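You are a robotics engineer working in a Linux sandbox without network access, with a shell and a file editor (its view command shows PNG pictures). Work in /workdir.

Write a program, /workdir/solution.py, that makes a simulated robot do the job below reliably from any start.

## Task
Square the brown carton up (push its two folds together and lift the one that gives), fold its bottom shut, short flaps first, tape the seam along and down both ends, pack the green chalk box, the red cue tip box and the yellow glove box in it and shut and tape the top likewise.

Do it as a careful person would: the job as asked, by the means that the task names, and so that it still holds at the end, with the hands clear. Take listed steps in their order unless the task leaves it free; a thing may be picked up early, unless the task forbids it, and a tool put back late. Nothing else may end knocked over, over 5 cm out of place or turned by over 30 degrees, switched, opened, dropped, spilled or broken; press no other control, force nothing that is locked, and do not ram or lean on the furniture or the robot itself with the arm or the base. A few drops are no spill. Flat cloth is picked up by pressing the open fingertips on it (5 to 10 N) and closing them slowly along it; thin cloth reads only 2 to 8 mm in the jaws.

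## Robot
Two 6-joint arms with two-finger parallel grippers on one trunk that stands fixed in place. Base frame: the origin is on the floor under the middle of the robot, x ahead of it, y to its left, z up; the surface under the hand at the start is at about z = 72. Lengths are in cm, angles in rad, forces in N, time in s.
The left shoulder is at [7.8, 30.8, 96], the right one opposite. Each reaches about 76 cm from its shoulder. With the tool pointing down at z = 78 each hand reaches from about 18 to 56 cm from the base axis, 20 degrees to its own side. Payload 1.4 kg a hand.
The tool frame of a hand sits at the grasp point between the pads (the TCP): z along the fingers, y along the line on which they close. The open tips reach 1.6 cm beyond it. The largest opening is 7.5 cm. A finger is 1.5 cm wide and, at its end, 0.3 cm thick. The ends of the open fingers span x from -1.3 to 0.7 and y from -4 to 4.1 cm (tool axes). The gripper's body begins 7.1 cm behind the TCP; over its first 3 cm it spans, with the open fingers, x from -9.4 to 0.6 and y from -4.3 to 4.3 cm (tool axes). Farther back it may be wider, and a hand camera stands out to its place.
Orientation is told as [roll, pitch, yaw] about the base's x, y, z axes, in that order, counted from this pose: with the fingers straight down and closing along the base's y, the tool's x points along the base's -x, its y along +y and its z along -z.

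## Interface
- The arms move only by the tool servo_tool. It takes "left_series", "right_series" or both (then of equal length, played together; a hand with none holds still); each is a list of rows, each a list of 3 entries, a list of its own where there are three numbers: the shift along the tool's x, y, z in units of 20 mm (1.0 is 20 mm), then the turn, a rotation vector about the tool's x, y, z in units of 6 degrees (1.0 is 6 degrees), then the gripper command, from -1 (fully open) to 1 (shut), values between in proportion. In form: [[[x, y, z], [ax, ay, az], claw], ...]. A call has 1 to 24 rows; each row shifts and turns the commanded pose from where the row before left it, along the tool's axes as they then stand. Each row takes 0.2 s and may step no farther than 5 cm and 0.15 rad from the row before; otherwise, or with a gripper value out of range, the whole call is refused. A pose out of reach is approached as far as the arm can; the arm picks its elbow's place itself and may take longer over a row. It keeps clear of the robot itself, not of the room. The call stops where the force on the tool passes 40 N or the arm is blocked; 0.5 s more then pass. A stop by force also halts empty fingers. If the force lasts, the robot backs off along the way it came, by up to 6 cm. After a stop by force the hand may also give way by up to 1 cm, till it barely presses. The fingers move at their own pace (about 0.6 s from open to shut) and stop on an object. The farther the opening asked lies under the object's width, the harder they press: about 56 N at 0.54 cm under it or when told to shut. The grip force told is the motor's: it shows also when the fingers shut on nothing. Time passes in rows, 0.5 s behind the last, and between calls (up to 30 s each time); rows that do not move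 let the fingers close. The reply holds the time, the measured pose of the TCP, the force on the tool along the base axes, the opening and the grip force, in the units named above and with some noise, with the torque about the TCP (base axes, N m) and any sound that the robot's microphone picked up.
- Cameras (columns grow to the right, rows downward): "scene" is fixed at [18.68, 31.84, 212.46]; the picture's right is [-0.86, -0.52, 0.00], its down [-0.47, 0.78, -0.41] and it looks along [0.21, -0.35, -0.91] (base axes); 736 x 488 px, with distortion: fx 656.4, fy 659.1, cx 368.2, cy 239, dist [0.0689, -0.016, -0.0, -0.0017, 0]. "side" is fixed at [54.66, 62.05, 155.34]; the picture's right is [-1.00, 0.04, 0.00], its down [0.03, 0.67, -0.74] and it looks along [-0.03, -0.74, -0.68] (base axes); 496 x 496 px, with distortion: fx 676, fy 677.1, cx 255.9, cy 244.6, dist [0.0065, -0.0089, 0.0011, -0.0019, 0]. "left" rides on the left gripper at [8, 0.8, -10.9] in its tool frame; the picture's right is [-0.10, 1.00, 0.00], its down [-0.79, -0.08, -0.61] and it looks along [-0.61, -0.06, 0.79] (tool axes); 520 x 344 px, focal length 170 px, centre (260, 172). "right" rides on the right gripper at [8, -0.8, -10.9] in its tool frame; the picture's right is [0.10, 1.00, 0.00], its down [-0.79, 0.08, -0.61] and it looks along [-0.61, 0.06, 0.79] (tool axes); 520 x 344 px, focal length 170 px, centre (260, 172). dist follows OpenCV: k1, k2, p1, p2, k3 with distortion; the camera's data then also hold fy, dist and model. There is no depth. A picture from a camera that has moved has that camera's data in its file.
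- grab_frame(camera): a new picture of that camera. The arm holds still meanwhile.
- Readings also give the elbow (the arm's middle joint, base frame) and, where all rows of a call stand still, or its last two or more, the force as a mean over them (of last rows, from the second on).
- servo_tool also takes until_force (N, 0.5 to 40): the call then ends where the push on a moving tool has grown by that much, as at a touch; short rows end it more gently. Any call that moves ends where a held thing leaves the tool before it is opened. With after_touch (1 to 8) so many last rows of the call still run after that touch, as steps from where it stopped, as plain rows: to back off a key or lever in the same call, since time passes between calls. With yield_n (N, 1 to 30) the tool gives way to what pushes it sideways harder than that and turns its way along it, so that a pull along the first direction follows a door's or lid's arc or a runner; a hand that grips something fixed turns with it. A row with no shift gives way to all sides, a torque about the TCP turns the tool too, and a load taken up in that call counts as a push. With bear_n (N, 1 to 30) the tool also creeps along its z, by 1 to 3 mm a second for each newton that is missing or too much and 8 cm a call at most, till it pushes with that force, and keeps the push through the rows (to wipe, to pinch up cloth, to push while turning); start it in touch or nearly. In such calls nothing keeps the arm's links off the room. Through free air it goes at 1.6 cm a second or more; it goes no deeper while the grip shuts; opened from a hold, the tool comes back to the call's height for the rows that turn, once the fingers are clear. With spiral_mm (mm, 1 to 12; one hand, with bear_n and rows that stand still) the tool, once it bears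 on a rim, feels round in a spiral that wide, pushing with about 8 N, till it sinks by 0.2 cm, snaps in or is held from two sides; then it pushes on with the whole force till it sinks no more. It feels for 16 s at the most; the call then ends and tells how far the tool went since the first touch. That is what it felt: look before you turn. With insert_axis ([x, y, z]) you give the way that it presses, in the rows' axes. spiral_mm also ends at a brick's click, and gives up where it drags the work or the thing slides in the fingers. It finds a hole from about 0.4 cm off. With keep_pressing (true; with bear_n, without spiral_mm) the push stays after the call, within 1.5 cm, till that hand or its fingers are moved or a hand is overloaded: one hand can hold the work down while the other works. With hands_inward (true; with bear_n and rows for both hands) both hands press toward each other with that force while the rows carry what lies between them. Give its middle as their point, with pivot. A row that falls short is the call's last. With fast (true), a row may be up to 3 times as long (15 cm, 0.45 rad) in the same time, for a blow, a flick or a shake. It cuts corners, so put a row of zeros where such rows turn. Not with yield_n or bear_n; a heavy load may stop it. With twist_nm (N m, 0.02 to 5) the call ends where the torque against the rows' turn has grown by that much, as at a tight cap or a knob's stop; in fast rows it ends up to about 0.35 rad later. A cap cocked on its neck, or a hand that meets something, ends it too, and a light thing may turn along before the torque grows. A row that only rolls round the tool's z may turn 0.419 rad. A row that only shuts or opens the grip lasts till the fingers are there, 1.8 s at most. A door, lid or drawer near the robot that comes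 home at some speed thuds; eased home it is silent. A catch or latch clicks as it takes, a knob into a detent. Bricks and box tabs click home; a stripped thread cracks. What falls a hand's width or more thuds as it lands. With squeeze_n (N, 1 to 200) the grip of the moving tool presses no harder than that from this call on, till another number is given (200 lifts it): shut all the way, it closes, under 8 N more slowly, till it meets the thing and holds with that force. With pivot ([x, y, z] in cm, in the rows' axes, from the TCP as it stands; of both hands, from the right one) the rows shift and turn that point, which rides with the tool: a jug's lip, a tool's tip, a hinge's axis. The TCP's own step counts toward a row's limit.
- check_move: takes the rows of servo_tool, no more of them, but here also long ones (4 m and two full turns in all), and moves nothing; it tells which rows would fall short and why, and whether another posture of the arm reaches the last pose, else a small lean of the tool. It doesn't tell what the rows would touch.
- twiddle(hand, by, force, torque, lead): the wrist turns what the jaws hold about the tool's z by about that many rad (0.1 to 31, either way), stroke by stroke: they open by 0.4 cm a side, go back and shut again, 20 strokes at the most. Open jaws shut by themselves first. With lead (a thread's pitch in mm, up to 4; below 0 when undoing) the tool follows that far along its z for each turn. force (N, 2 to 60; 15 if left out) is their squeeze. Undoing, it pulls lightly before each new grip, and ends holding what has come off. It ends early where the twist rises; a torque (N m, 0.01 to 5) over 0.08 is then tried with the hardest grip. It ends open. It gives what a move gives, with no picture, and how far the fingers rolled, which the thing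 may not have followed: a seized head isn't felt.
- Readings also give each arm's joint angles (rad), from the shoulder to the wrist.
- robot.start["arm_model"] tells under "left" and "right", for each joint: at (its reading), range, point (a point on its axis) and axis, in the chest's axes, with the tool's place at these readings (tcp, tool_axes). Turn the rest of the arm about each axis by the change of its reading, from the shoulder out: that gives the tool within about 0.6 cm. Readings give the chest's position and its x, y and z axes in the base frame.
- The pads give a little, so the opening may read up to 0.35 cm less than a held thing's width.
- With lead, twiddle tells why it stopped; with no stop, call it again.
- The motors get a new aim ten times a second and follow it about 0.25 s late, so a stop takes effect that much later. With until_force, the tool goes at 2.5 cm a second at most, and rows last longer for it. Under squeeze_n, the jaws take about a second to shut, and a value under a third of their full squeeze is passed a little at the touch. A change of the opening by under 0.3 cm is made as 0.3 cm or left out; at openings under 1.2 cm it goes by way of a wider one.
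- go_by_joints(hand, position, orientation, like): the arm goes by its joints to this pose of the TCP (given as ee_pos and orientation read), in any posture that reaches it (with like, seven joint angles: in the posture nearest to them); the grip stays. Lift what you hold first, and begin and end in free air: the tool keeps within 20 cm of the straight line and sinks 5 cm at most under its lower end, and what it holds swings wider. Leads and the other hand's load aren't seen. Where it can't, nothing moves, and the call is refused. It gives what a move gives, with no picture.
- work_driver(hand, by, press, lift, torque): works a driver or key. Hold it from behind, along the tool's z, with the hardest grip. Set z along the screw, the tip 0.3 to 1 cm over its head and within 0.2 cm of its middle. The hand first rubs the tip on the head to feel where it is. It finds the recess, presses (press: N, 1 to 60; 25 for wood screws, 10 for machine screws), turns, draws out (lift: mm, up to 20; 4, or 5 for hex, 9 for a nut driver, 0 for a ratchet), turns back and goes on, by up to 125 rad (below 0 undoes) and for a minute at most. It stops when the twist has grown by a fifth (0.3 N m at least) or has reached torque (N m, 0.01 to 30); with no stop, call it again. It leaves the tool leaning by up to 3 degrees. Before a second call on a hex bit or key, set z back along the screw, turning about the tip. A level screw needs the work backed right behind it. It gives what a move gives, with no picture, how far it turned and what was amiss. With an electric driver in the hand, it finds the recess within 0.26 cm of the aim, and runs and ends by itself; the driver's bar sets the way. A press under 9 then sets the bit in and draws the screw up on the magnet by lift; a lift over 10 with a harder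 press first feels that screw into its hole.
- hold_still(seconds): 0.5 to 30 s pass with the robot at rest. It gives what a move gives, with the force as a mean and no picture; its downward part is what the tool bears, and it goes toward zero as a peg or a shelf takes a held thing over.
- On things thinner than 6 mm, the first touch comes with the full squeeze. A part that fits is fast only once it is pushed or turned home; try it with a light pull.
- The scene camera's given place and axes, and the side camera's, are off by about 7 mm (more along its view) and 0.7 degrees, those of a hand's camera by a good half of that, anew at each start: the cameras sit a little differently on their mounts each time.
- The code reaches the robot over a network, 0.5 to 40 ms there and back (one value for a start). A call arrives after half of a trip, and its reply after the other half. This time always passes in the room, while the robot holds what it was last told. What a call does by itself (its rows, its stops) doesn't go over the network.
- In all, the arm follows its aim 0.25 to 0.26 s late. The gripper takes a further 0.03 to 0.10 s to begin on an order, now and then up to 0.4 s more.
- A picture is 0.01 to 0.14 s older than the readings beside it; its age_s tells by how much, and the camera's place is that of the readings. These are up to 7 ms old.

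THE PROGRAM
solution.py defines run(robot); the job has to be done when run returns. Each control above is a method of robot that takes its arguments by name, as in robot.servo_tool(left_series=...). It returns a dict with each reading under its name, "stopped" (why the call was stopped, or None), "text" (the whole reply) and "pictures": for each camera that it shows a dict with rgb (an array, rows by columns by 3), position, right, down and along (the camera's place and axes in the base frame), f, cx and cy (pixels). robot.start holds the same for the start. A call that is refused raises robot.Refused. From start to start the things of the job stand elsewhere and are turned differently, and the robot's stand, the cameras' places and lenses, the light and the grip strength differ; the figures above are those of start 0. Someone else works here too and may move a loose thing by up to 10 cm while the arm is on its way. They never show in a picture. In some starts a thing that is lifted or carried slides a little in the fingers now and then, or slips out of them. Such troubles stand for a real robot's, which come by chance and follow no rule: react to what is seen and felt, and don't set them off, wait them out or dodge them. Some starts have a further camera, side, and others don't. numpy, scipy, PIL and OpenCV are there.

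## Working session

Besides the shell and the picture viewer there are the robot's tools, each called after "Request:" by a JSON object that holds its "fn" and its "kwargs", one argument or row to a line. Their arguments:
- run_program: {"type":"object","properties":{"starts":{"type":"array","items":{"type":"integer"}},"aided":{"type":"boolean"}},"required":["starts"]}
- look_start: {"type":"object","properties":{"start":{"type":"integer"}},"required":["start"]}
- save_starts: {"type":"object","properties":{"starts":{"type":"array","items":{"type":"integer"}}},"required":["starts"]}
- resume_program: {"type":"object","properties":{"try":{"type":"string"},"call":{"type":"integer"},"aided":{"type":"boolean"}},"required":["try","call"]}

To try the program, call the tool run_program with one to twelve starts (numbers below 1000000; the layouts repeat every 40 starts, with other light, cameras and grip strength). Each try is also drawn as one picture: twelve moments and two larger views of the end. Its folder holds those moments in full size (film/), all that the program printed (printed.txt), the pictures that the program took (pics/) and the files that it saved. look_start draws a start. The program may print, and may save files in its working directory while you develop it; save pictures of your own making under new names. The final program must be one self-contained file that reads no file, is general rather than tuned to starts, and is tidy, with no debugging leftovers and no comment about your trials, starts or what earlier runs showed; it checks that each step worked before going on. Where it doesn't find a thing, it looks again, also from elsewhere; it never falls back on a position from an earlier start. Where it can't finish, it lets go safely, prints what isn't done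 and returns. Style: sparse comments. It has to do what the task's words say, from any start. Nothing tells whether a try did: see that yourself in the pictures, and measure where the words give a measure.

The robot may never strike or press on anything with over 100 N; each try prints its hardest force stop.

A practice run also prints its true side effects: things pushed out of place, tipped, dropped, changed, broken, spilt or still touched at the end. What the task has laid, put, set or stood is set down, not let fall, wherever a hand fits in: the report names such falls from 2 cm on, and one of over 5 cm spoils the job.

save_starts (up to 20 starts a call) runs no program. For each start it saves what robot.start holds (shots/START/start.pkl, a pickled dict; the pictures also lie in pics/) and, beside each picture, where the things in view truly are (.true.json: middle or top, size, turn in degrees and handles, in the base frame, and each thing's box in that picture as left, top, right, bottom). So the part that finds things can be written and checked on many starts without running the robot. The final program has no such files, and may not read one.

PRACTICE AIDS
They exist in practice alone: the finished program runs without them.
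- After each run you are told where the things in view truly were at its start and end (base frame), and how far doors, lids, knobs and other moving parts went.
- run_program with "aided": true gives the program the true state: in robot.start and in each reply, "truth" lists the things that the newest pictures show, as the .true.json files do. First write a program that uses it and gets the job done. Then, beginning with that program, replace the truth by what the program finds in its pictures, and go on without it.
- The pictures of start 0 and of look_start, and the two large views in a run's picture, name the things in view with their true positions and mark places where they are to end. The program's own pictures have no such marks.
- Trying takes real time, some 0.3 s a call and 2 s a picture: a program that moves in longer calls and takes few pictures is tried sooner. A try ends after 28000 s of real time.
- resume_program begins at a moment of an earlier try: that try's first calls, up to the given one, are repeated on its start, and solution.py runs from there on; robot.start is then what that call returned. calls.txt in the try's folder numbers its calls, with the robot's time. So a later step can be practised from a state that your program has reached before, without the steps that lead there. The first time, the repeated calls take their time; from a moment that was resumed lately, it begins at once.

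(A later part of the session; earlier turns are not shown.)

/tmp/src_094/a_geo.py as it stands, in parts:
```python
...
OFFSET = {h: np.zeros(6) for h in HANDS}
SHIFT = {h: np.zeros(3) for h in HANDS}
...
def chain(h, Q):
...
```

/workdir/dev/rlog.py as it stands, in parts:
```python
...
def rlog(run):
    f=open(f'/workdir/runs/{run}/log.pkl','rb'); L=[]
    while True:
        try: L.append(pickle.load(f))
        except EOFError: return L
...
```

View /workdir/runs/094_start41/film.png

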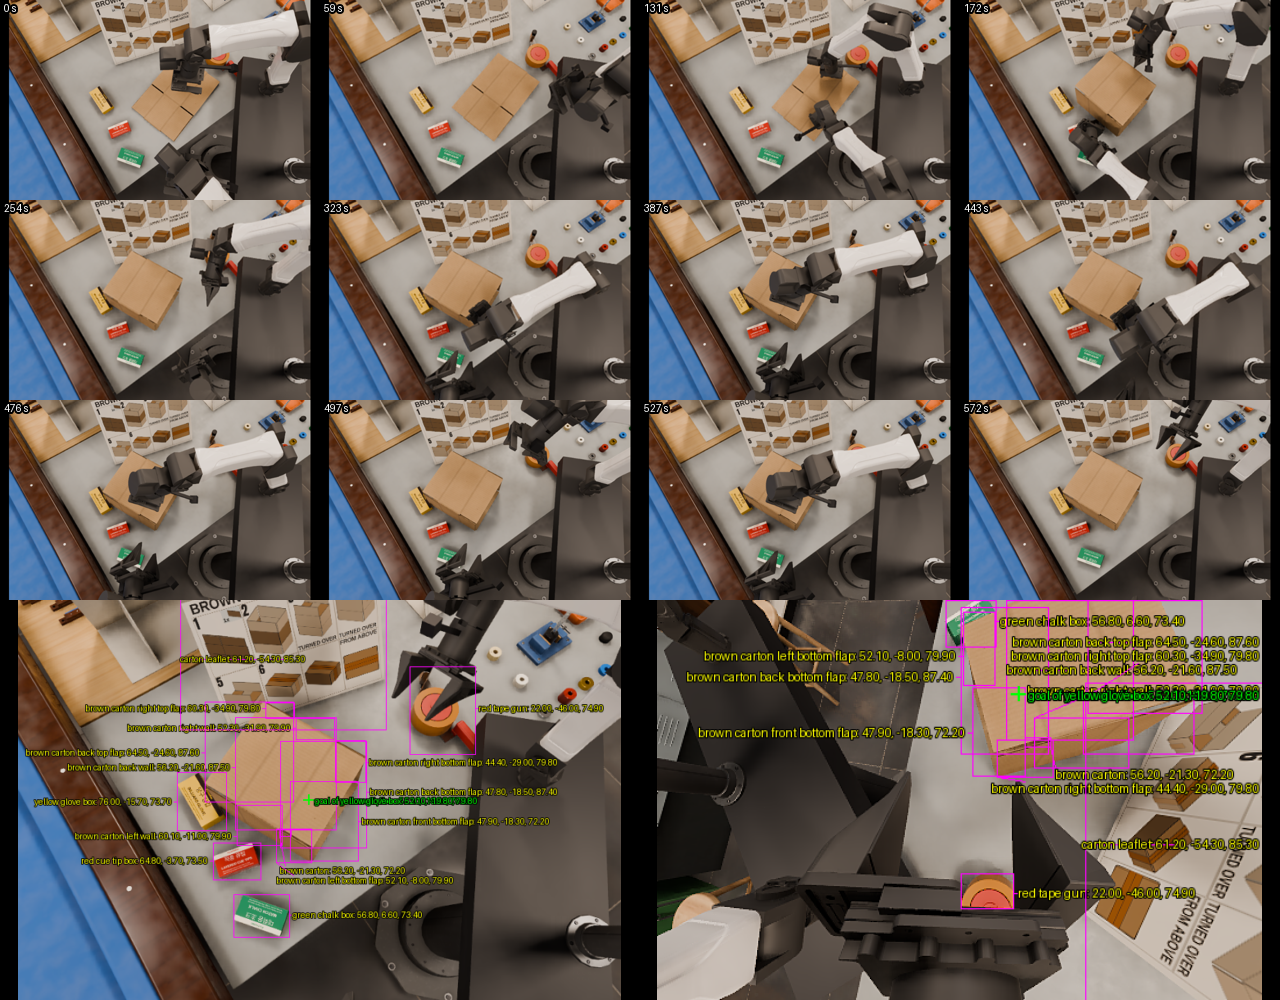

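```bash
cd /workdir && cat > dev/mv.py <<'EOF'
"""mv.py RUN first last: each call's end pose, error, force, opening"""
import sys; from rlog import *
G=src(); globals().update(G)
L=rlog(sys.argv[1]); a,b=int(sys.argv[2]),int(sys.argv[3]); rd={}
for n,kind,k,r in L:
    if kind=='glance': OFFSET.update(k['OFFSET']); SHIFT.update(k['SHIFT'])
    if kind=='servo_tool': rd=r; rows=max(len(v) for kk,v in k.items() if 'series' in kk)
    if a<=n<=b and kind=='state':
        for h,(aim,sent,drag,w,ang,wt) in k.items():
            if sys.argv[4:] and h!=sys.argv[4]: continue
            g,c=chain(h,aim),chain(h,ang); f=lambda v:' '.join('%.1f'%x for x in v)
            print(n,h[0],'r%d'%rows,'aim',f(g.P),'off',f(c.P-g.P),'z',' '.join('%.2f'%x for x in g.R[:,2]),'x',' '.join('%.2f'%x for x in g.R[:,0]),'F',f(w[:3]),'read',' '.join('%.0f'%x for x in rd[h+'_force']),'o%.1f'%rd[h+'_opening'])
EOF
dev/py dev/mv.py 094_start41 110 121; dev/py dev/mv.py 094_start50 229 241; grep "see carton" runs/094_start50/trace.txt | awk '$1>=228 && $1<252' | cut -c1-130; for s in 45 57 47 63 46; do n=$(grep "ACT standing_up" runs/094_start$s/trace.txt | head -1 | awk '{print $1}'); dev/py dev/mv.py 094_start$s $((n+1)) $((n+1)); done
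```

```text
110 r r15 aim 34.3 -22.6 83.9 off -0.2 -0.2 -0.1 z 0.62 -0.34 -0.71 x -0.62 0.34 -0.71 F 0.0 0.0 0.0 read -1 2 3 o5.0
114 r r5 aim 38.7 -25.0 79.0 off -0.4 -0.2 -0.2 z 0.62 -0.34 -0.71 x -0.62 0.34 -0.71 F 0.0 0.0 0.0 read -6 -0 3 o5.0
115 r r7 aim 38.7 -25.0 79.0 off -0.0 -0.1 -0.2 z 0.62 -0.34 -0.71 x -0.62 0.34 -0.71 F 0.0 0.0 0.0 read -4 -0 2 o0.0
117 r r16 aim 31.1 -16.4 95.6 off -0.3 -0.2 -0.2 z -0.00 0.71 -0.71 x -0.00 0.71 0.71 F 0.0 0.0 0.0 read 4 -1 0 o0.0
118 r r15 aim 31.0 -10.4 94.2 off -0.0 0.0 0.2 z -0.00 0.71 -0.71 x -0.00 0.71 0.71 F 0.0 0.0 0.0 read 6 -2 -1 o0.0
119 r r4 aim 31.0 -10.4 94.2 off 0.0 -0.0 0.1 z -0.00 0.71 -0.71 x -0.00 0.71 0.71 F 0.0 0.0 0.0 read 2 0 -1 o3.5
120 r r5 aim 31.1 -14.0 99.7 off 0.3 -0.1 -0.2 z -0.00 0.71 -0.71 x -0.00 0.71 0.71 F 0.0 0.0 0.0 read -0 1 -3 o3.5
230 r r8 aim 34.2 -18.2 83.9 off -0.2 -0.2 -0.1 z 0.64 -0.29 -0.71 x -0.64 0.29 -0.71 F 0.0 0.0 0.0 read -1 2 3 o5.0
234 r r5 aim 38.7 -20.3 79.0 off -0.6 -0.4 -0.3 z 0.64 -0.29 -0.71 x -0.64 0.29 -0.71 F 0.0 0.0 0.0 read -5 -2 2 o5.0
235 r r7 aim 38.7 -20.3 79.0 off -0.1 -0.1 -0.2 z 0.64 -0.29 -0.71 x -0.64 0.29 -0.71 F 0.0 0.0 0.0 read -4 -2 2 o0.0
237 r r16 aim 31.5 -18.7 95.6 off -0.1 -0.1 -0.2 z 0.01 0.71 -0.71 x 0.01 0.71 0.71 F 0.0 0.0 0.0 read 6 -1 0 o0.0
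238 r r15 aim 31.6 -12.7 94.1 off -0.0 -0.0 -0.2 z 0.01 0.71 -0.71 x 0.01 0.71 0.71 F 0.0 0.0 0.0 read 6 -2 -0 o0.0
239 r r4 aim 31.6 -12.7 94.2 off 0.0 -0.0 -0.2 z 0.01 0.71 -0.71 x 0.01 0.71 0.71 F 0.0 0.0 0.0 read 6 -3 -0 o3.5
240 r r5 aim 31.5 -16.3 99.7 off 0.2 -0.1 -0.5 z 0.01 0.71 -0.71 x 0.01 0.71 0.71 F 0.0 0.0 0.0 read -0 1 -3 o3.5
241 l r9 aim 29.9 3.6 101.1 off 0.0 0.1 -0.2 z 0.38 -0.60 -0.71 x -0.56 0.46 -0.69 F 0.0 0.0 0.0 read 0 1 -4 o7.5
 228   445   see carton off0.3 [51.9 -14.3 -114.3 91.1] err [-0.2 0.4 -0.3 1.2] tilt0 f0.95/2.5 cpu0.4
 233   454   see carton off0.2 [52.0 -14.5 -114.4 90.3] err [-0.1 0.2 -0.4 0.4] tilt0 f0.89/2.6 cpu0.4
 245   480   see carton None [42.4 -15.6 179.3 0.0 0.0 0.0 0.0 0.0] err [-13.7 0.0 -75.7 165.0 0.0 -0.1 -1.6 nan] z7.8 tilt0 f0.56
 250   485   see carton off12.4 [54.5 -14.2 180.5 -16.3 -0.0 0.0 0.0 -0.0] err [-1.6 1.4 -74.5 148.7 -0.0 -0.1 -1.6 nan] z7.8 tilt
256 l r5 aim 40.8 13.4 79.0 off -0.2 0.1 -0.1 z 0.72 -0.48 -0.50 x -0.42 0.27 -0.87 F 0.0 0.0 0.0 read -2 3 4 o5.0
132 r r5 aim 34.1 -9.2 79.0 off -0.2 -0.4 -0.1 z 0.42 -0.27 -0.87 x 0.73 -0.47 0.50 F 0.0 0.0 0.0 read -0 1 2 o5.0
188 r r5 aim 36.4 -15.5 79.0 off -0.1 -0.2 0.0 z 0.64 -0.29 -0.71 x 0.64 -0.29 0.71 F 0.0 0.0 0.0 read -1 1 4 o5.0
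113 r r5 aim 37.8 -13.9 79.0 off 0.1 -0.4 0.1 z 0.56 -0.44 -0.71 x 0.56 -0.44 0.71 F 0.0 0.0 0.0 read -1 1 2 o5.0
142 r r5 aim 33.8 -13.0 79.0 off -0.1 -0.1 0.0 z 0.37 -0.34 -0.87 x 0.64 -0.59 0.50 F 0.0 0.0 0.0 read -0 2 3 o5.0
```

```bash
cd /workdir; tail -45 /tmp/all16b.txt | cut -c1-170; wc -l src/*.py; ls runs | tail -12
```

```text
0 ok t917 pics153 cpu46  
1 ok t899 pics153 cpu35 slidiy:-0.6 
2 ok t880 pics147 cpu65  
3 ok t863 pics141 cpu45  
4 FAIL 6 packing the green box: it does not get there t616 pics153 cpu266  short:2.2 long:2.6 long:2.7 nudgi:3.0 takin:2.5 tapin:1.1 turni:3.0 slidig:2.6 slidig:3.0 slidi
5 ok t914 pics153 cpu262  
6 ok t923 pics147 cpu66  
7 ok t893 pics153 cpu68  
8 ok t844 pics153 cpu79  
9 ok t848 pics135 cpu79  {'squaring rguard': -0.1}
10 ok t869 pics147 cpu35  
11 ok t902 pics153 cpu74  
12 ok t880 pics147 cpu55  
13 ok t955 pics177 cpu69  
14 FAIL 11 putting the tape gun back: it does not get there t1055 pics219 cpu141 pin:0.8 turni:3.0 packig:1.9 packir:-0.2 shift:3.0 slidiy:2.2 packiy:0.5 shift:3.0 short:
15 ok t952 pics171 cpu126  
16 ok t919 pics153 cpu77  
17 ok t927 pics165 cpu80  
18 ok t865 pics135 cpu52  
19 ok t874 pics147 cpu84  
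20 ok t937 pics171 cpu118  
21 ok t964 pics165 cpu55 short:-0.2 tapin:-0.1 tapin:-0.2 
22 ok t1017 pics177 cpu74 slidiy:-0.4 
23 FAIL 8 packing the yellow box: the arms have no room for it t514 pics87 cpu61 ar:1.1 overf:2.2 stand:1.1 short:2.2 long:2.8 long:2.7 nudgi:3.0 takin:2.5 tapin:1.8 turn
24 ok t856 pics141 cpu74  
25 ok t844 pics135 cpu116  
26 ok t899 pics159 cpu66  
27 ok t901 pics153 cpu138  
28 ok t913 pics153 cpu81  
29 ok t899 pics147 cpu89  {'packing rguard': -0.1}
30 FAIL 2 standing it up: it does not get there t227 pics60 cpu74 dragg:3.0 squar:0.5 overf:1.3 slidig:3.0 stand:2.1 shift:3.0 shift:3.0 shift:3.0 shift:3.0 shift:3.0 
31 ok t828 pics135 cpu46 slidiy:-0.4 
32 ok t889 pics147 cpu36  
33 ok t888 pics147 cpu65 packir:-0.6 
34 ok t921 pics159 cpu82  
35 ok t997 pics183 cpu46  
36 ok t924 pics159 cpu65 squar:-0.1 {'squaring rguard': -0.1}
37 ok t860 pics135 cpu58  
38 ok t859 pics135 cpu59  
39 ok t894 pics153 cpu57  
   337 src/a_geo.py
   268 src/b_arm.py
   131 src/c_see.py
   181 src/d_fit.py
   170 src/e_things.py
   626 src/f_steps.py
   168 src/g_bench.py
   483 src/h_job.py
  2364 total
093_start23
093_start3
093_start6
093_start7
094_start41
094_start45
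094_start46
094_start47
094_start50
094_start57
094_start63
094_start68
```

```bash
cd /workdir; cat src/h_job.py
```

```text
# ---------------------------------------------------------------- the job

def cheapest(poses, cost, check, tries=25, enough=.9):
    """The cheapest pose for which check gives room enough; each that fails makes those like it dearer."""
    scaled, dear, best = poses * np.resize([1, 1, .2], poses.shape[1]), cost.copy(), (-np.inf, None)
    for _ in range(tries):
        i = dear.argmin()
        if dear[i] > 1e5:
            break
        spare = check(poses[i])
        best = max(best, (5 * min(spare, enough) - cost[i] / 10, poses[i]), key=lambda entry: entry[0])
        if spare >= enough:
            break
        dear += min(2 + 3 * (enough - spare), 10) * np.exp(-((scaled - scaled[i]) ** 2).sum(1) / 18)
        dear[i] = np.inf
    if best[1] is None:
        raise Trouble('there is no room on the table')
    return best[1]


def least(plans, enough=0):
    """The least room in a row of plans; those after one that has too little are not made."""
    spare = 3
    for plan in plans:
        spare = min(spare, plan().room)
        if spare < enough:
            break
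    return spare


def reach(poses):
    return np.min([norm(poses[..., :2] - BASE[h][:2], axis=-1) for h in HANDS], 0)


def unless(allowed):
    return np.where(allowed, 0, 1e6)


class Job:
    def __init__(self, robot):
        self.arms = Arms(robot)
        self.bench = Bench(self.arms)
        self.work = self.home = None

    # ------------------------------------------------------------ doing a step

    def get_ready(self, plan, thing):
        arms, bench, hands = self.arms, self.bench, list(plan.ready)
        hulls = {h: hull(chain(h, joints(h, way.p, way.R)[0]), way.opening or 0, arms.load[h].balls) for h, way in plan.ready.items()}
        hands.sort(key=lambda h: -apart(hulls[h], arms.hull(OTHER[h])))
        first, sweep = hands[0], np.vstack([plan.sweep, hulls[hands[0]]])
        if apart(sweep, arms.hull(OTHER[first])) < 4.5:
            bench.watch(OTHER[first], thing, sweep)
        bench.go(first, plan.ready[first])
        if hands[1:] and bench.go(hands[1], plan.ready[hands[1]]):
            arms.travel(first, plan.ready[first], bench.blocks())

    def perform(self, thing, planner):
        """Plan a step, go to its start, make sure that the thing still lies there, and act."""
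        off = np.inf
        for _ in range(4):
            plan = planner()
            if plan.room < -1.2:
                raise Trouble('the arms have no room for it')
            self.get_ready(plan, thing)
            if off > 2:
                off = self.bench.glance(thing)
                if off is None:
                    before = thing.but([])
                    self.bench.look(thing)
                    off = max(before.gap(thing.x), 1)
                if off > .6:
                    continue
            return plan.act(self.arms)
        raise Trouble(f'the {thing.name} does not stay in place')

    def step(self, thing, planner, doubt=1.5):
        """Do a step on a thing and look at what has come of it."""
        expected = self.perform(thing, planner)
        if expected is not None:
            thing.x = expected.x
        self.bench.look(thing, doubt)

    def recover(self, thing):
        """Let go, put back what is still held, and look for what has slipped out."""
        arms, bench, things = self.arms, self.bench, [thing]
        arms.wait(1)
        for h, load in arms.load.items():
            if load.thing and arms.width(h) < .8:
                load.thing.x, arms.load[h] = load.thing.carried(load.origin, *arms.pose(h)), EMPTY
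                things += [load.thing] * (load.thing is not thing)
        arms.let_go()
        for h in filter(arms.carrying, HANDS):
            bench.set_down(h)
        for thing in things:
            bench.look(thing, 3)

    def until(self, done, act, thing, tries=3):
        """Act till it is done, recovering from trouble."""
        why = 'it does not get there'
        for _ in range(tries):
            if done():
                return
            try:
                act()
            except Trouble as trouble:
                why = str(trouble)
                print('Trouble:', why)
                self.recover(thing())
        if not done():
            raise Trouble(why)

    def replace_carton(self, carton):
        self.bench.loose[self.bench.loose.index(self.bench.carton)] = self.bench.carton = carton

    # ------------------------------------------------------------ choosing places

    def grid(self, back, along, turns):
        """Poses given by their distances from the table's edges."""
        back, along, turns = combinations(back, along, turns)
        return np.c_[(self.bench.corner + np.c_[back, along] @ self.bench.inward)[:, :2], turns]

    def loose_boxes(self):
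        return [box for box in self.bench.boxes if not box.floor]

    def crowding(self, points):
        """The cost of the boxes that would have to give way to the points."""
        deep = np.array([np.maximum(1.2 - distance(points, box.blocks()).min(-1), 0) for box in self.loose_boxes()])
        return (12 * (deep > .4) + 3 * deep).sum(0)

    def blocking(self, zone):
        return [box for box in self.loose_boxes() if distance(zone, box.blocks()).min() < .8]

    def slides(self, box, blocks):
        """Places to which a box can slide without meeting anything."""
        poses = self.grid(np.arange(4, 48, 2), np.arange(4, 70, 2), [box.x[2]])
        poses = poses[(box.gap(poses) > 1.5) & (box.gap(poses) < 36) & (self.bench.inside(box.outline(poses)).min((1, 2)) > 1)]
        return poses[box.meeting(box.toward(poses, 10), blocks[1:], .4) < .15]

    def lifts(self, box, blocks):
        """Free places to which a box could be lifted."""
        poses = self.grid(np.arange(4, 38, 2.5), np.arange(4, 100, 2.5), box.x[2] + vec(1, 45, 90, -45))
        poses = poses[(reach(poses) < 54) & (reach(box.x) < 60) & (self.bench.inside(box.outline(poses)).min((1, 2)) > .5)]
        return poses[distance(box.outline(poses), blocks[1:]).min(1) > 1]

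    def parking(self, box, zone, blocks):
        """A place for a box that is clear of the zone and within reach, or None."""
        def clear(points):
            return distance((points - (poses * [1, 1, 0] + TABLE * Z)[:, None]) @ spin(2, poses[:, 2] * DEG), box.parts()).min(1)

        def check(x):
            return (sliding if x[2] == box.x[2] else lifting)(box, x, blocks).room

        poses = np.vstack([self.slides(box, blocks), self.lifts(box, blocks)])
        poses = poses[(clear(zone) > 1.6) & (reach(poses) < 70)]
        if len(poses):
            cost = (norm(poses[:, :2] - box.x[:2], axis=1) / 3 + 6 * (poses[:, 2] != box.x[2]) + np.maximum(reach(poses) - 48, 0) / 3
                    + np.maximum(30 - poses[:, 0], 0) + np.maximum(24 - norm(poses[:, :2] - self.home.x[:2] - [8, 0], axis=1), 0)
                    + np.maximum(3 - clear(zone), 0) + 4 * np.maximum(3 - clear(Standing(np.zeros(8)).outline(self.work)), 0))
            goal = cheapest(poses, cost, check, 10)
            return goal if check(goal) > 0 else None

    def clearing(self, zone):
        """The moves that take the boxes out of the zone, or None."""
        for order in itertools.permutations(self.blocking(zone)):
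            moves = []
            for i, box in enumerate(order):
                goal = self.parking(box, zone, self.bench.blocks(*order[:i + 1]) + [
                    grown(b, .6) for other, x in moves for b in other.but(x).blocks()])
                if goal is None:
                    break
                moves.append((box, goal))
            else:
                return moves

    def squaring_zone(self, x):
        """Points that the flat carton passes on its way to x, and where the left fingers need room there."""
        carton = self.bench.carton
        fingers = vec([-13.5, 0, 1], [-15, -2, 1], [-15, 2, 1], [-17, -1, 1], [-13.5, -4, 1], [-13.5, 4, 1], [1, -15, 1])
        return np.concatenate([carton.outline(carton.x[:3] + u * (x - carton.x[:3])) for u in (.33, .66, 1)]
                              + [place(x * [1, 1, 0] + TABLE * Z, spin(2, x[..., 2] * DEG), fingers)], -2)

    def room_to_square(self, carton, blocks):
        return least([lambda: overfolding(carton.but(30, 3), blocks), lambda: squaring(carton, blocks),
                      lambda: standing_up(carton.but(88, 3), self.work, blocks, self.bench.safe)], -1)

    def squaring_place(self):
        bench, carton, boxes = self.bench, self.bench.carton, self.loose_boxes()
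        dx, dy, turned = combinations(np.arange(-14, 17, 2), np.arange(-16, 19, 2), np.arange(-18, 73, 6))
        poses = carton.x[:3] + np.c_[dx, dy, turned]
        at, e = poses * [1, 1, 0] + TABLE * Z, heading(poses[:, 2])
        feet = np.stack([at - 14 * e, at + 29 * e, at - 12 * np.cross(Z, e)], 1)
        clear_of_plate = (feet[:, 1, 0] > 18.5) & ((at - 28 * np.cross(Z, e))[:, 0] > 15.5)
        poses = poses[clear_of_plate & (bench.inside(feet).min((1, 2)) > 1) & (abs(poses[:, 2] + 120) < 26)]
        zone, others = self.squaring_zone(poses), bench.blocks(carton, *boxes)[1:]
        behind = poses * [1, 1, 0] + (TABLE + 1) * Z + 32 * heading(poses[:, 2])
        gap, now = carton.gap(poses), intrusion(self.squaring_zone(carton.x[:3]), others)
        cost = (gap / 3 + 3 * (gap > 0) + self.crowding(zone) + np.maximum(abs(poses[:, 2] + 122) - 9, 0) / 3
                + np.maximum(bench.inside(poses * [1, 1, 0])[:, 0] - 20, 0) + np.maximum(5 - distance(behind, others), 0)
                + np.maximum(3 - distance(carton.outline(poses), others).min(1), 0) + unless(intrusion(zone, others) < 1.2 * now + .1))

        def check(x):
            zone = self.squaring_zone(x)
            blocks = bench.blocks(carton, *self.blocking(zone))
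            spare = self.room_to_square(carton.but(x), blocks)
            if spare > 0 and carton.gap(x):
                spare = min(spare, dragging(carton, x, blocks).room)
            return min(spare, -1) if spare > 0 and self.clearing(zone) is None else spare

        return cheapest(poses, cost, check, 40)

    def way_to(self, x):
        """Points that the standing carton passes on its way to x."""
        now = self.bench.carton.x
        carton = Standing([*now[:2], x[2] + wrap(now[2] - x[2], 180), 0, 0, 0, 0, 0])
        return np.vstack([carton.outline(pose) for pose in carton.toward(x, 4)])

    def room_to_close(self, carton, blocks, enough=0):
        """The least room in folding and taping the carton where it stands."""
        plain = carton.but([0, 0, 0, 0, 0], 3)
        shorts, longs = plain.but([92, 92], 4), plain.but([92, 92, 50, 50], 4)
        return least([lambda: taping(longs, blocks), lambda: folding_shorts(plain, blocks),
                      lambda: folding_long(shorts, 2, blocks), lambda: folding_long(shorts.but(50, 6), 3, blocks)]
                     + [lambda: turning_over(longs, blocks)] * (not carton.upright), enough)

    def working_place(self):
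        """Where the carton can be shut and taped either way up; the arms do it best on a line across the table."""
        bench, carton = self.bench, Standing(np.zeros(8))
        poses = self.grid(np.arange(10, 21, 1.5), np.arange(14, 46, 1.5), np.arange(125, 161, 5))
        far, left = poses[:, :2] @ heading(-45)[:2], poses[:, :2] @ heading(45)[:2]
        cost = (abs(left - np.interp(far, [22, 28, 34, 41], [31, 28, 24, 19.5])) / 2 + self.crowding(carton.outline(poses))
                + abs(poses[:, 2] - np.interp(far, [22, 34, 44], [150, 140, 135])) / 5
                + abs(bench.inside(poses * [1, 1, 0])[:, 0] - 13.5) / 2 + unless(bench.safe(carton.outline(poses)) > 1))

        def check(x):
            spare = min(self.room_to_close(Standing([*x, 0, 0, 0, 0, 0], upright), bench.fixed, -2) for upright in (False, True))
            return -1 if spare > 0 and self.work is not None and self.clearing(self.way_to(x)) is None else spare

        return cheapest(poses, cost, check, 20, 1.2)

    def gun_place(self):
        """The nearest place from which the gun can be picked up and where it is out of the way."""
        bench, gun = self.bench, self.bench.gun
        dx, dy, turned = combinations(np.arange(-4, 23, 2), np.arange(-16, 13, 2), np.arange(-90, 11, 10))
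        poses = gun.x + np.c_[dx, dy, turned]
        grasp = poses[:, 0] + (spin(2, poses[:, 2] * DEG) @ HOLD[0])[:, 0]
        poses = poses[(grasp > 18) & (grasp < 36)]
        blocks, working = bench.blocks(gun), Standing([*self.work, 0, 0, 0, 0, 0]).blocks()
        cost = (gun.gap(poses) / 2 + 2 * np.maximum(6 - distance(gun.outline(poses), working).min(1), 0)
                + unless((gun.meeting(gun.toward(poses, 3), blocks[1:], 1.5) < .3) & (bench.safe(gun.outline(poses)) > 0)))
        return cheapest(poses, cost, lambda x: taking(gun.but(x), blocks + working).room, 80, 1.3)

    # ------------------------------------------------------------ the steps

    def slide(self, box, goal):
        before, goal = box.but([]), box.x + (goal - box.x) * min(1, 18 / norm(goal[:2] - box.x[:2]))
        self.step(box, lambda: sliding(box, goal, self.bench.blocks(box)), 2)
        if norm(box.at - before.at) < norm(goal[:2] - before.x[:2]) / 3:
            box.pressure = 10

    def clear(self, zone):
        """Take the boxes out of the zone, as far as there are places for them."""
        moves = []

        def done():
            moves[:] = self.clearing(zone) or []
            return not moves

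        def act():
            box, goal = moves[0]
            if goal[2] == box.x[2]:
                return self.slide(box, goal)
            self.bench.set_down(*self.perform(box, lambda: lifting(box, goal, self.bench.blocks(box))))
            self.bench.look(box)

        self.until(done, act, lambda: moves[0][0], 6)

    def square(self):
        bench, carton, tried = self.bench, self.bench.carton, []

        def planner():
            if carton.x[3] > 14:
                return overfolding(carton, bench.blocks(carton))
            return squaring(carton, bench.blocks(carton), (0, .2, -.2, .1)[len(tried) % 4], 35 if len(tried) > 1 else 32)

        def act():
            if carton.x[3] > 14:
                cramped = planner().room < -.5
            else:
                cramped = self.room_to_square(carton, bench.blocks(carton)) < (.8 if len(tried) > 2 else .3)
            if cramped:
                goal = self.squaring_place()
                self.clear(self.squaring_zone(goal))
                if carton.gap(goal) > 2:
                    return self.step(carton, lambda: dragging(carton, goal, bench.blocks(carton)))
            try:
                self.step(carton, planner)
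            finally:
                tried.append(carton.x[3])

        self.until(lambda: carton.x[3] > 76, act, lambda: carton, 20)

    def drag(self, goal):
        bench = self.bench
        self.step(bench.carton, lambda: shifting(bench.carton, goal, bench.blocks(bench.carton), bench.safe))

    def shift(self, spare=.6):
        """Drag the standing carton toward the working place till it stands well."""
        bench = self.bench

        def act():
            self.clear(self.way_to(self.work))
            self.drag(self.work)

        self.until(lambda: self.workable(bench.carton, spare), act, lambda: bench.carton, 5)

    def workable(self, carton, spare):
        bench = self.bench
        if abs(carton.x[3]) > 6 or bench.safe(carton.outline()) < -1:
            return False
        return carton.gap(self.work) < 2 or self.room_to_close(carton, bench.blocks(carton), spare) > spare

    def stand_up(self):
        bench = self.bench
        if self.clearing(self.way_to(self.work)) is None:
            self.work = self.working_place()
        self.clear(self.way_to(self.work))

        def act():
            carton = bench.carton
            self.replace_carton(self.perform(carton, lambda: standing_up(carton, self.work, bench.blocks(carton), bench.safe)))
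            bench.carton.x[2] = self.work[2] + wrap(bench.carton.x[2] - self.work[2], 180)
            bench.look(bench.carton, 2)

        self.until(lambda: isinstance(bench.carton, Standing), act, lambda: bench.carton)
        self.shift()

    def move_gun(self, goal, good, tries=7):
        gun = self.bench.gun

        def act():
            pose = goal()
            self.step(gun, lambda: better(way(gun, pose, self.bench.blocks(gun)) for way in (nudging, hauling)), 2)

        self.until(good, act, lambda: gun, tries)

    def fold(self):
        bench, carton = self.bench, self.bench.carton

        def act():
            k = 2 if carton.x[6] < 36 else 3
            if carton.x[6:].min() < 25:
                self.shift(.1)
            if carton.x[4:6].min() < 85:
                return self.step(carton, lambda: folding_shorts(carton, bench.blocks(carton)))
            self.step(carton, lambda: folding_long(carton, k, bench.blocks(carton)))

        self.until(lambda: carton.x[4:6].min() > 85 and carton.x[6:].min() > 36, act, lambda: carton, 8)

    def tape(self):
        bench, gun, carton = self.bench, self.bench.gun, self.bench.carton

        def act():
            bench.look(gun)
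            self.move_gun(self.gun_place, lambda: taking(gun, bench.blocks(gun)).room > .4)
            self.perform(gun, lambda: taking(gun, bench.blocks(gun)))
            carton.x = self.perform(carton, lambda: taping(carton, bench.blocks(carton))).x
            bench.set_down('right')

        for _ in range(2):
            self.until(lambda: carton.x[6:].min() > 89, act, lambda: carton, 4)
            bench.look(carton)
            seam, ends = np.split(bench.tape_seen(), [4])
            if seam.min() > 0 and ends.min() > -.5:
                return
            carton.x[6:] = 50
        carton.x[6:] = 90
        if (seam > 0).sum() < 3:
            raise Trouble('no tape is to be seen on the seam')

    def turn_over(self):
        bench = self.bench

        def act():
            self.replace_carton(self.perform(bench.carton, lambda: turning_over(bench.carton, bench.blocks(bench.carton))))
            bench.look(bench.carton, 2)

        self.until(lambda: bench.carton.upright, act, lambda: bench.carton)

    def packing_places(self, box):
        """Where the carton and a box have to be for one hand to take the box and lower it in, or else to get nearer to that."""
        bench, carton, most = self.bench, self.bench.carton, 52 if SLOTS[box.paint][0] else 46
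        blocks = bench.blocks(carton, box)
        stands = np.vstack([carton.x[:3], self.grid((12, 15), np.arange(16, 70, 3), [carton.x[2]])])
        stands = stands[carton.meeting(carton.toward(stands, 6), bench.blocks(carton)[1:]) < .15]
        spots = self.slides(box, blocks)
        spots = np.vstack([box.x, spots[box.gap(spots) < 18]])
        i, j = combinations(range(len(stands)), range(len(spots)))
        paths = np.linspace(box.at + Z, spots * [1, 1, 0] + (TABLE + 1) * Z, 8, axis=1)
        clear = np.array([distance(paths, carton.but(x).blocks()[:4]) for x in stands])
        far, barred = [], []
        for h in HANDS:
            stand, spot, out = ((x - BASE[h]) * [1, 1, 0] for x in (stands[i], spots[j], box.x))
            far.append(np.maximum(norm(stand, axis=1) - most + 2, 0) + np.maximum(norm(spot, axis=1) - most, 0) * np.where(j, 1.5, 1))
            barred.append(5 * max(norm(out) - 74, 0) + (norm(out) > 64) * np.maximum(19 - abs(np.cross(stand, unit(out))[:, 2]), 0) * 2)
        cost = (6 * (i > 0) + carton.gap(stands)[i] / 4 + 4 * (j > 0) + box.gap(spots)[j] / 6 + np.min(far, 0) + np.min(barred, 0)
                + (j > 0) * (unless(clear.min(2).ravel() > 4.5) + np.maximum(9 - clear[..., -1].ravel(), 0)))

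        def check(x):
            there = carton.but(x[:3])
            spare = packing(there, box.but(x[3:]), blocks).room
            return min(max(spare, -.5), 2 * sliding(box, x[3:], blocks + there.blocks()).room - 1) if box.gap(x[3:]) else spare

        found = cheapest(np.c_[stands[i], spots[j]], cost, check, 40, .6)
        return found[:3], found[3:]

    def lower_in(self, box, h, ways):
        arms = self.arms
        self.bench.go(h, ways[0])
        arms.move(step=1.2, **{h: ways[1:-1]})
        arms.move(step=.7, **{h: ways[-1]})
        if arms.width(h) < 2.3 or (arms.pose(h)[0] - ways[-1].p)[2] > 2:
            raise Trouble(f'the {box.name} has not gone in')
        box.floor, arms.load[h] = SLOTS[box.paint][1], EMPTY
        arms.grip(h, arms.width(h) + .9)
        arms.move(step=1.5, **{h: ways[-2::-1]})

    def pack(self, box):
        bench = self.bench

        def planner():
            return packing(bench.carton, box, bench.blocks(bench.carton, box))

        def act():
            if planner().room < .3:
                stand, spot = self.packing_places(box)
                if bench.carton.gap(stand) > 1.5:
                    return self.drag(stand)
                if box.gap(spot) > 1:
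                    return self.slide(box, spot)
            self.lower_in(box, *self.perform(box, planner))

        bench.look(box)
        self.until(lambda: box.floor, act, lambda: bench.carton if box.floor else box, 12)

    def put_gun_back(self):
        """Under the plate it can hardly be turned, so it is lined up in front of that first."""
        gun, home = self.bench.gun, self.home.x
        before = vec(max(home[0], 20), *home[1:])
        self.bench.look(gun)
        with suppress(Trouble):
            self.move_gun(lambda: home if gun.gap(before) < 3.5 or gun.x[0] < 18 else before, lambda: gun.near(home, 2.5, 13), 3)
        self.move_gun(lambda: home, lambda: gun.near(home, 4.2, 22), 4)

    def begin(self):
        self.bench.survey()
        self.home, self.work = self.bench.gun.but([]), self.working_place()

    def rest(self):
        for h in HANDS:
            self.bench.go(h, TOUR[h][-1])

    def steps(self):
        return [('finding the things', self.begin), ('squaring the carton up', self.square), ('standing it up', self.stand_up),
                ('folding its bottom shut', self.fold), ('taping its bottom', self.tape), ('turning it over', self.turn_over),
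                *((f'packing the {box.name}', lambda box=box: self.pack(box)) for box in self.bench.boxes),
                ('folding its top shut', self.fold), ('taping its top', self.tape),
                ('putting the tape gun back', self.put_gun_back), ('drawing the hands back', self.rest)]


def run(robot):
    job = Job(robot)
    steps = job.steps()
    for i, (name, step) in enumerate(steps):
        try:
            step()
        except Trouble as trouble:
            print(f'Stopped while {name}: {trouble}. Not done:', '; '.join(name for name, _ in steps[i:]))
            job.arms.let_go()
            return
    print('The carton is packed and taped.')
```

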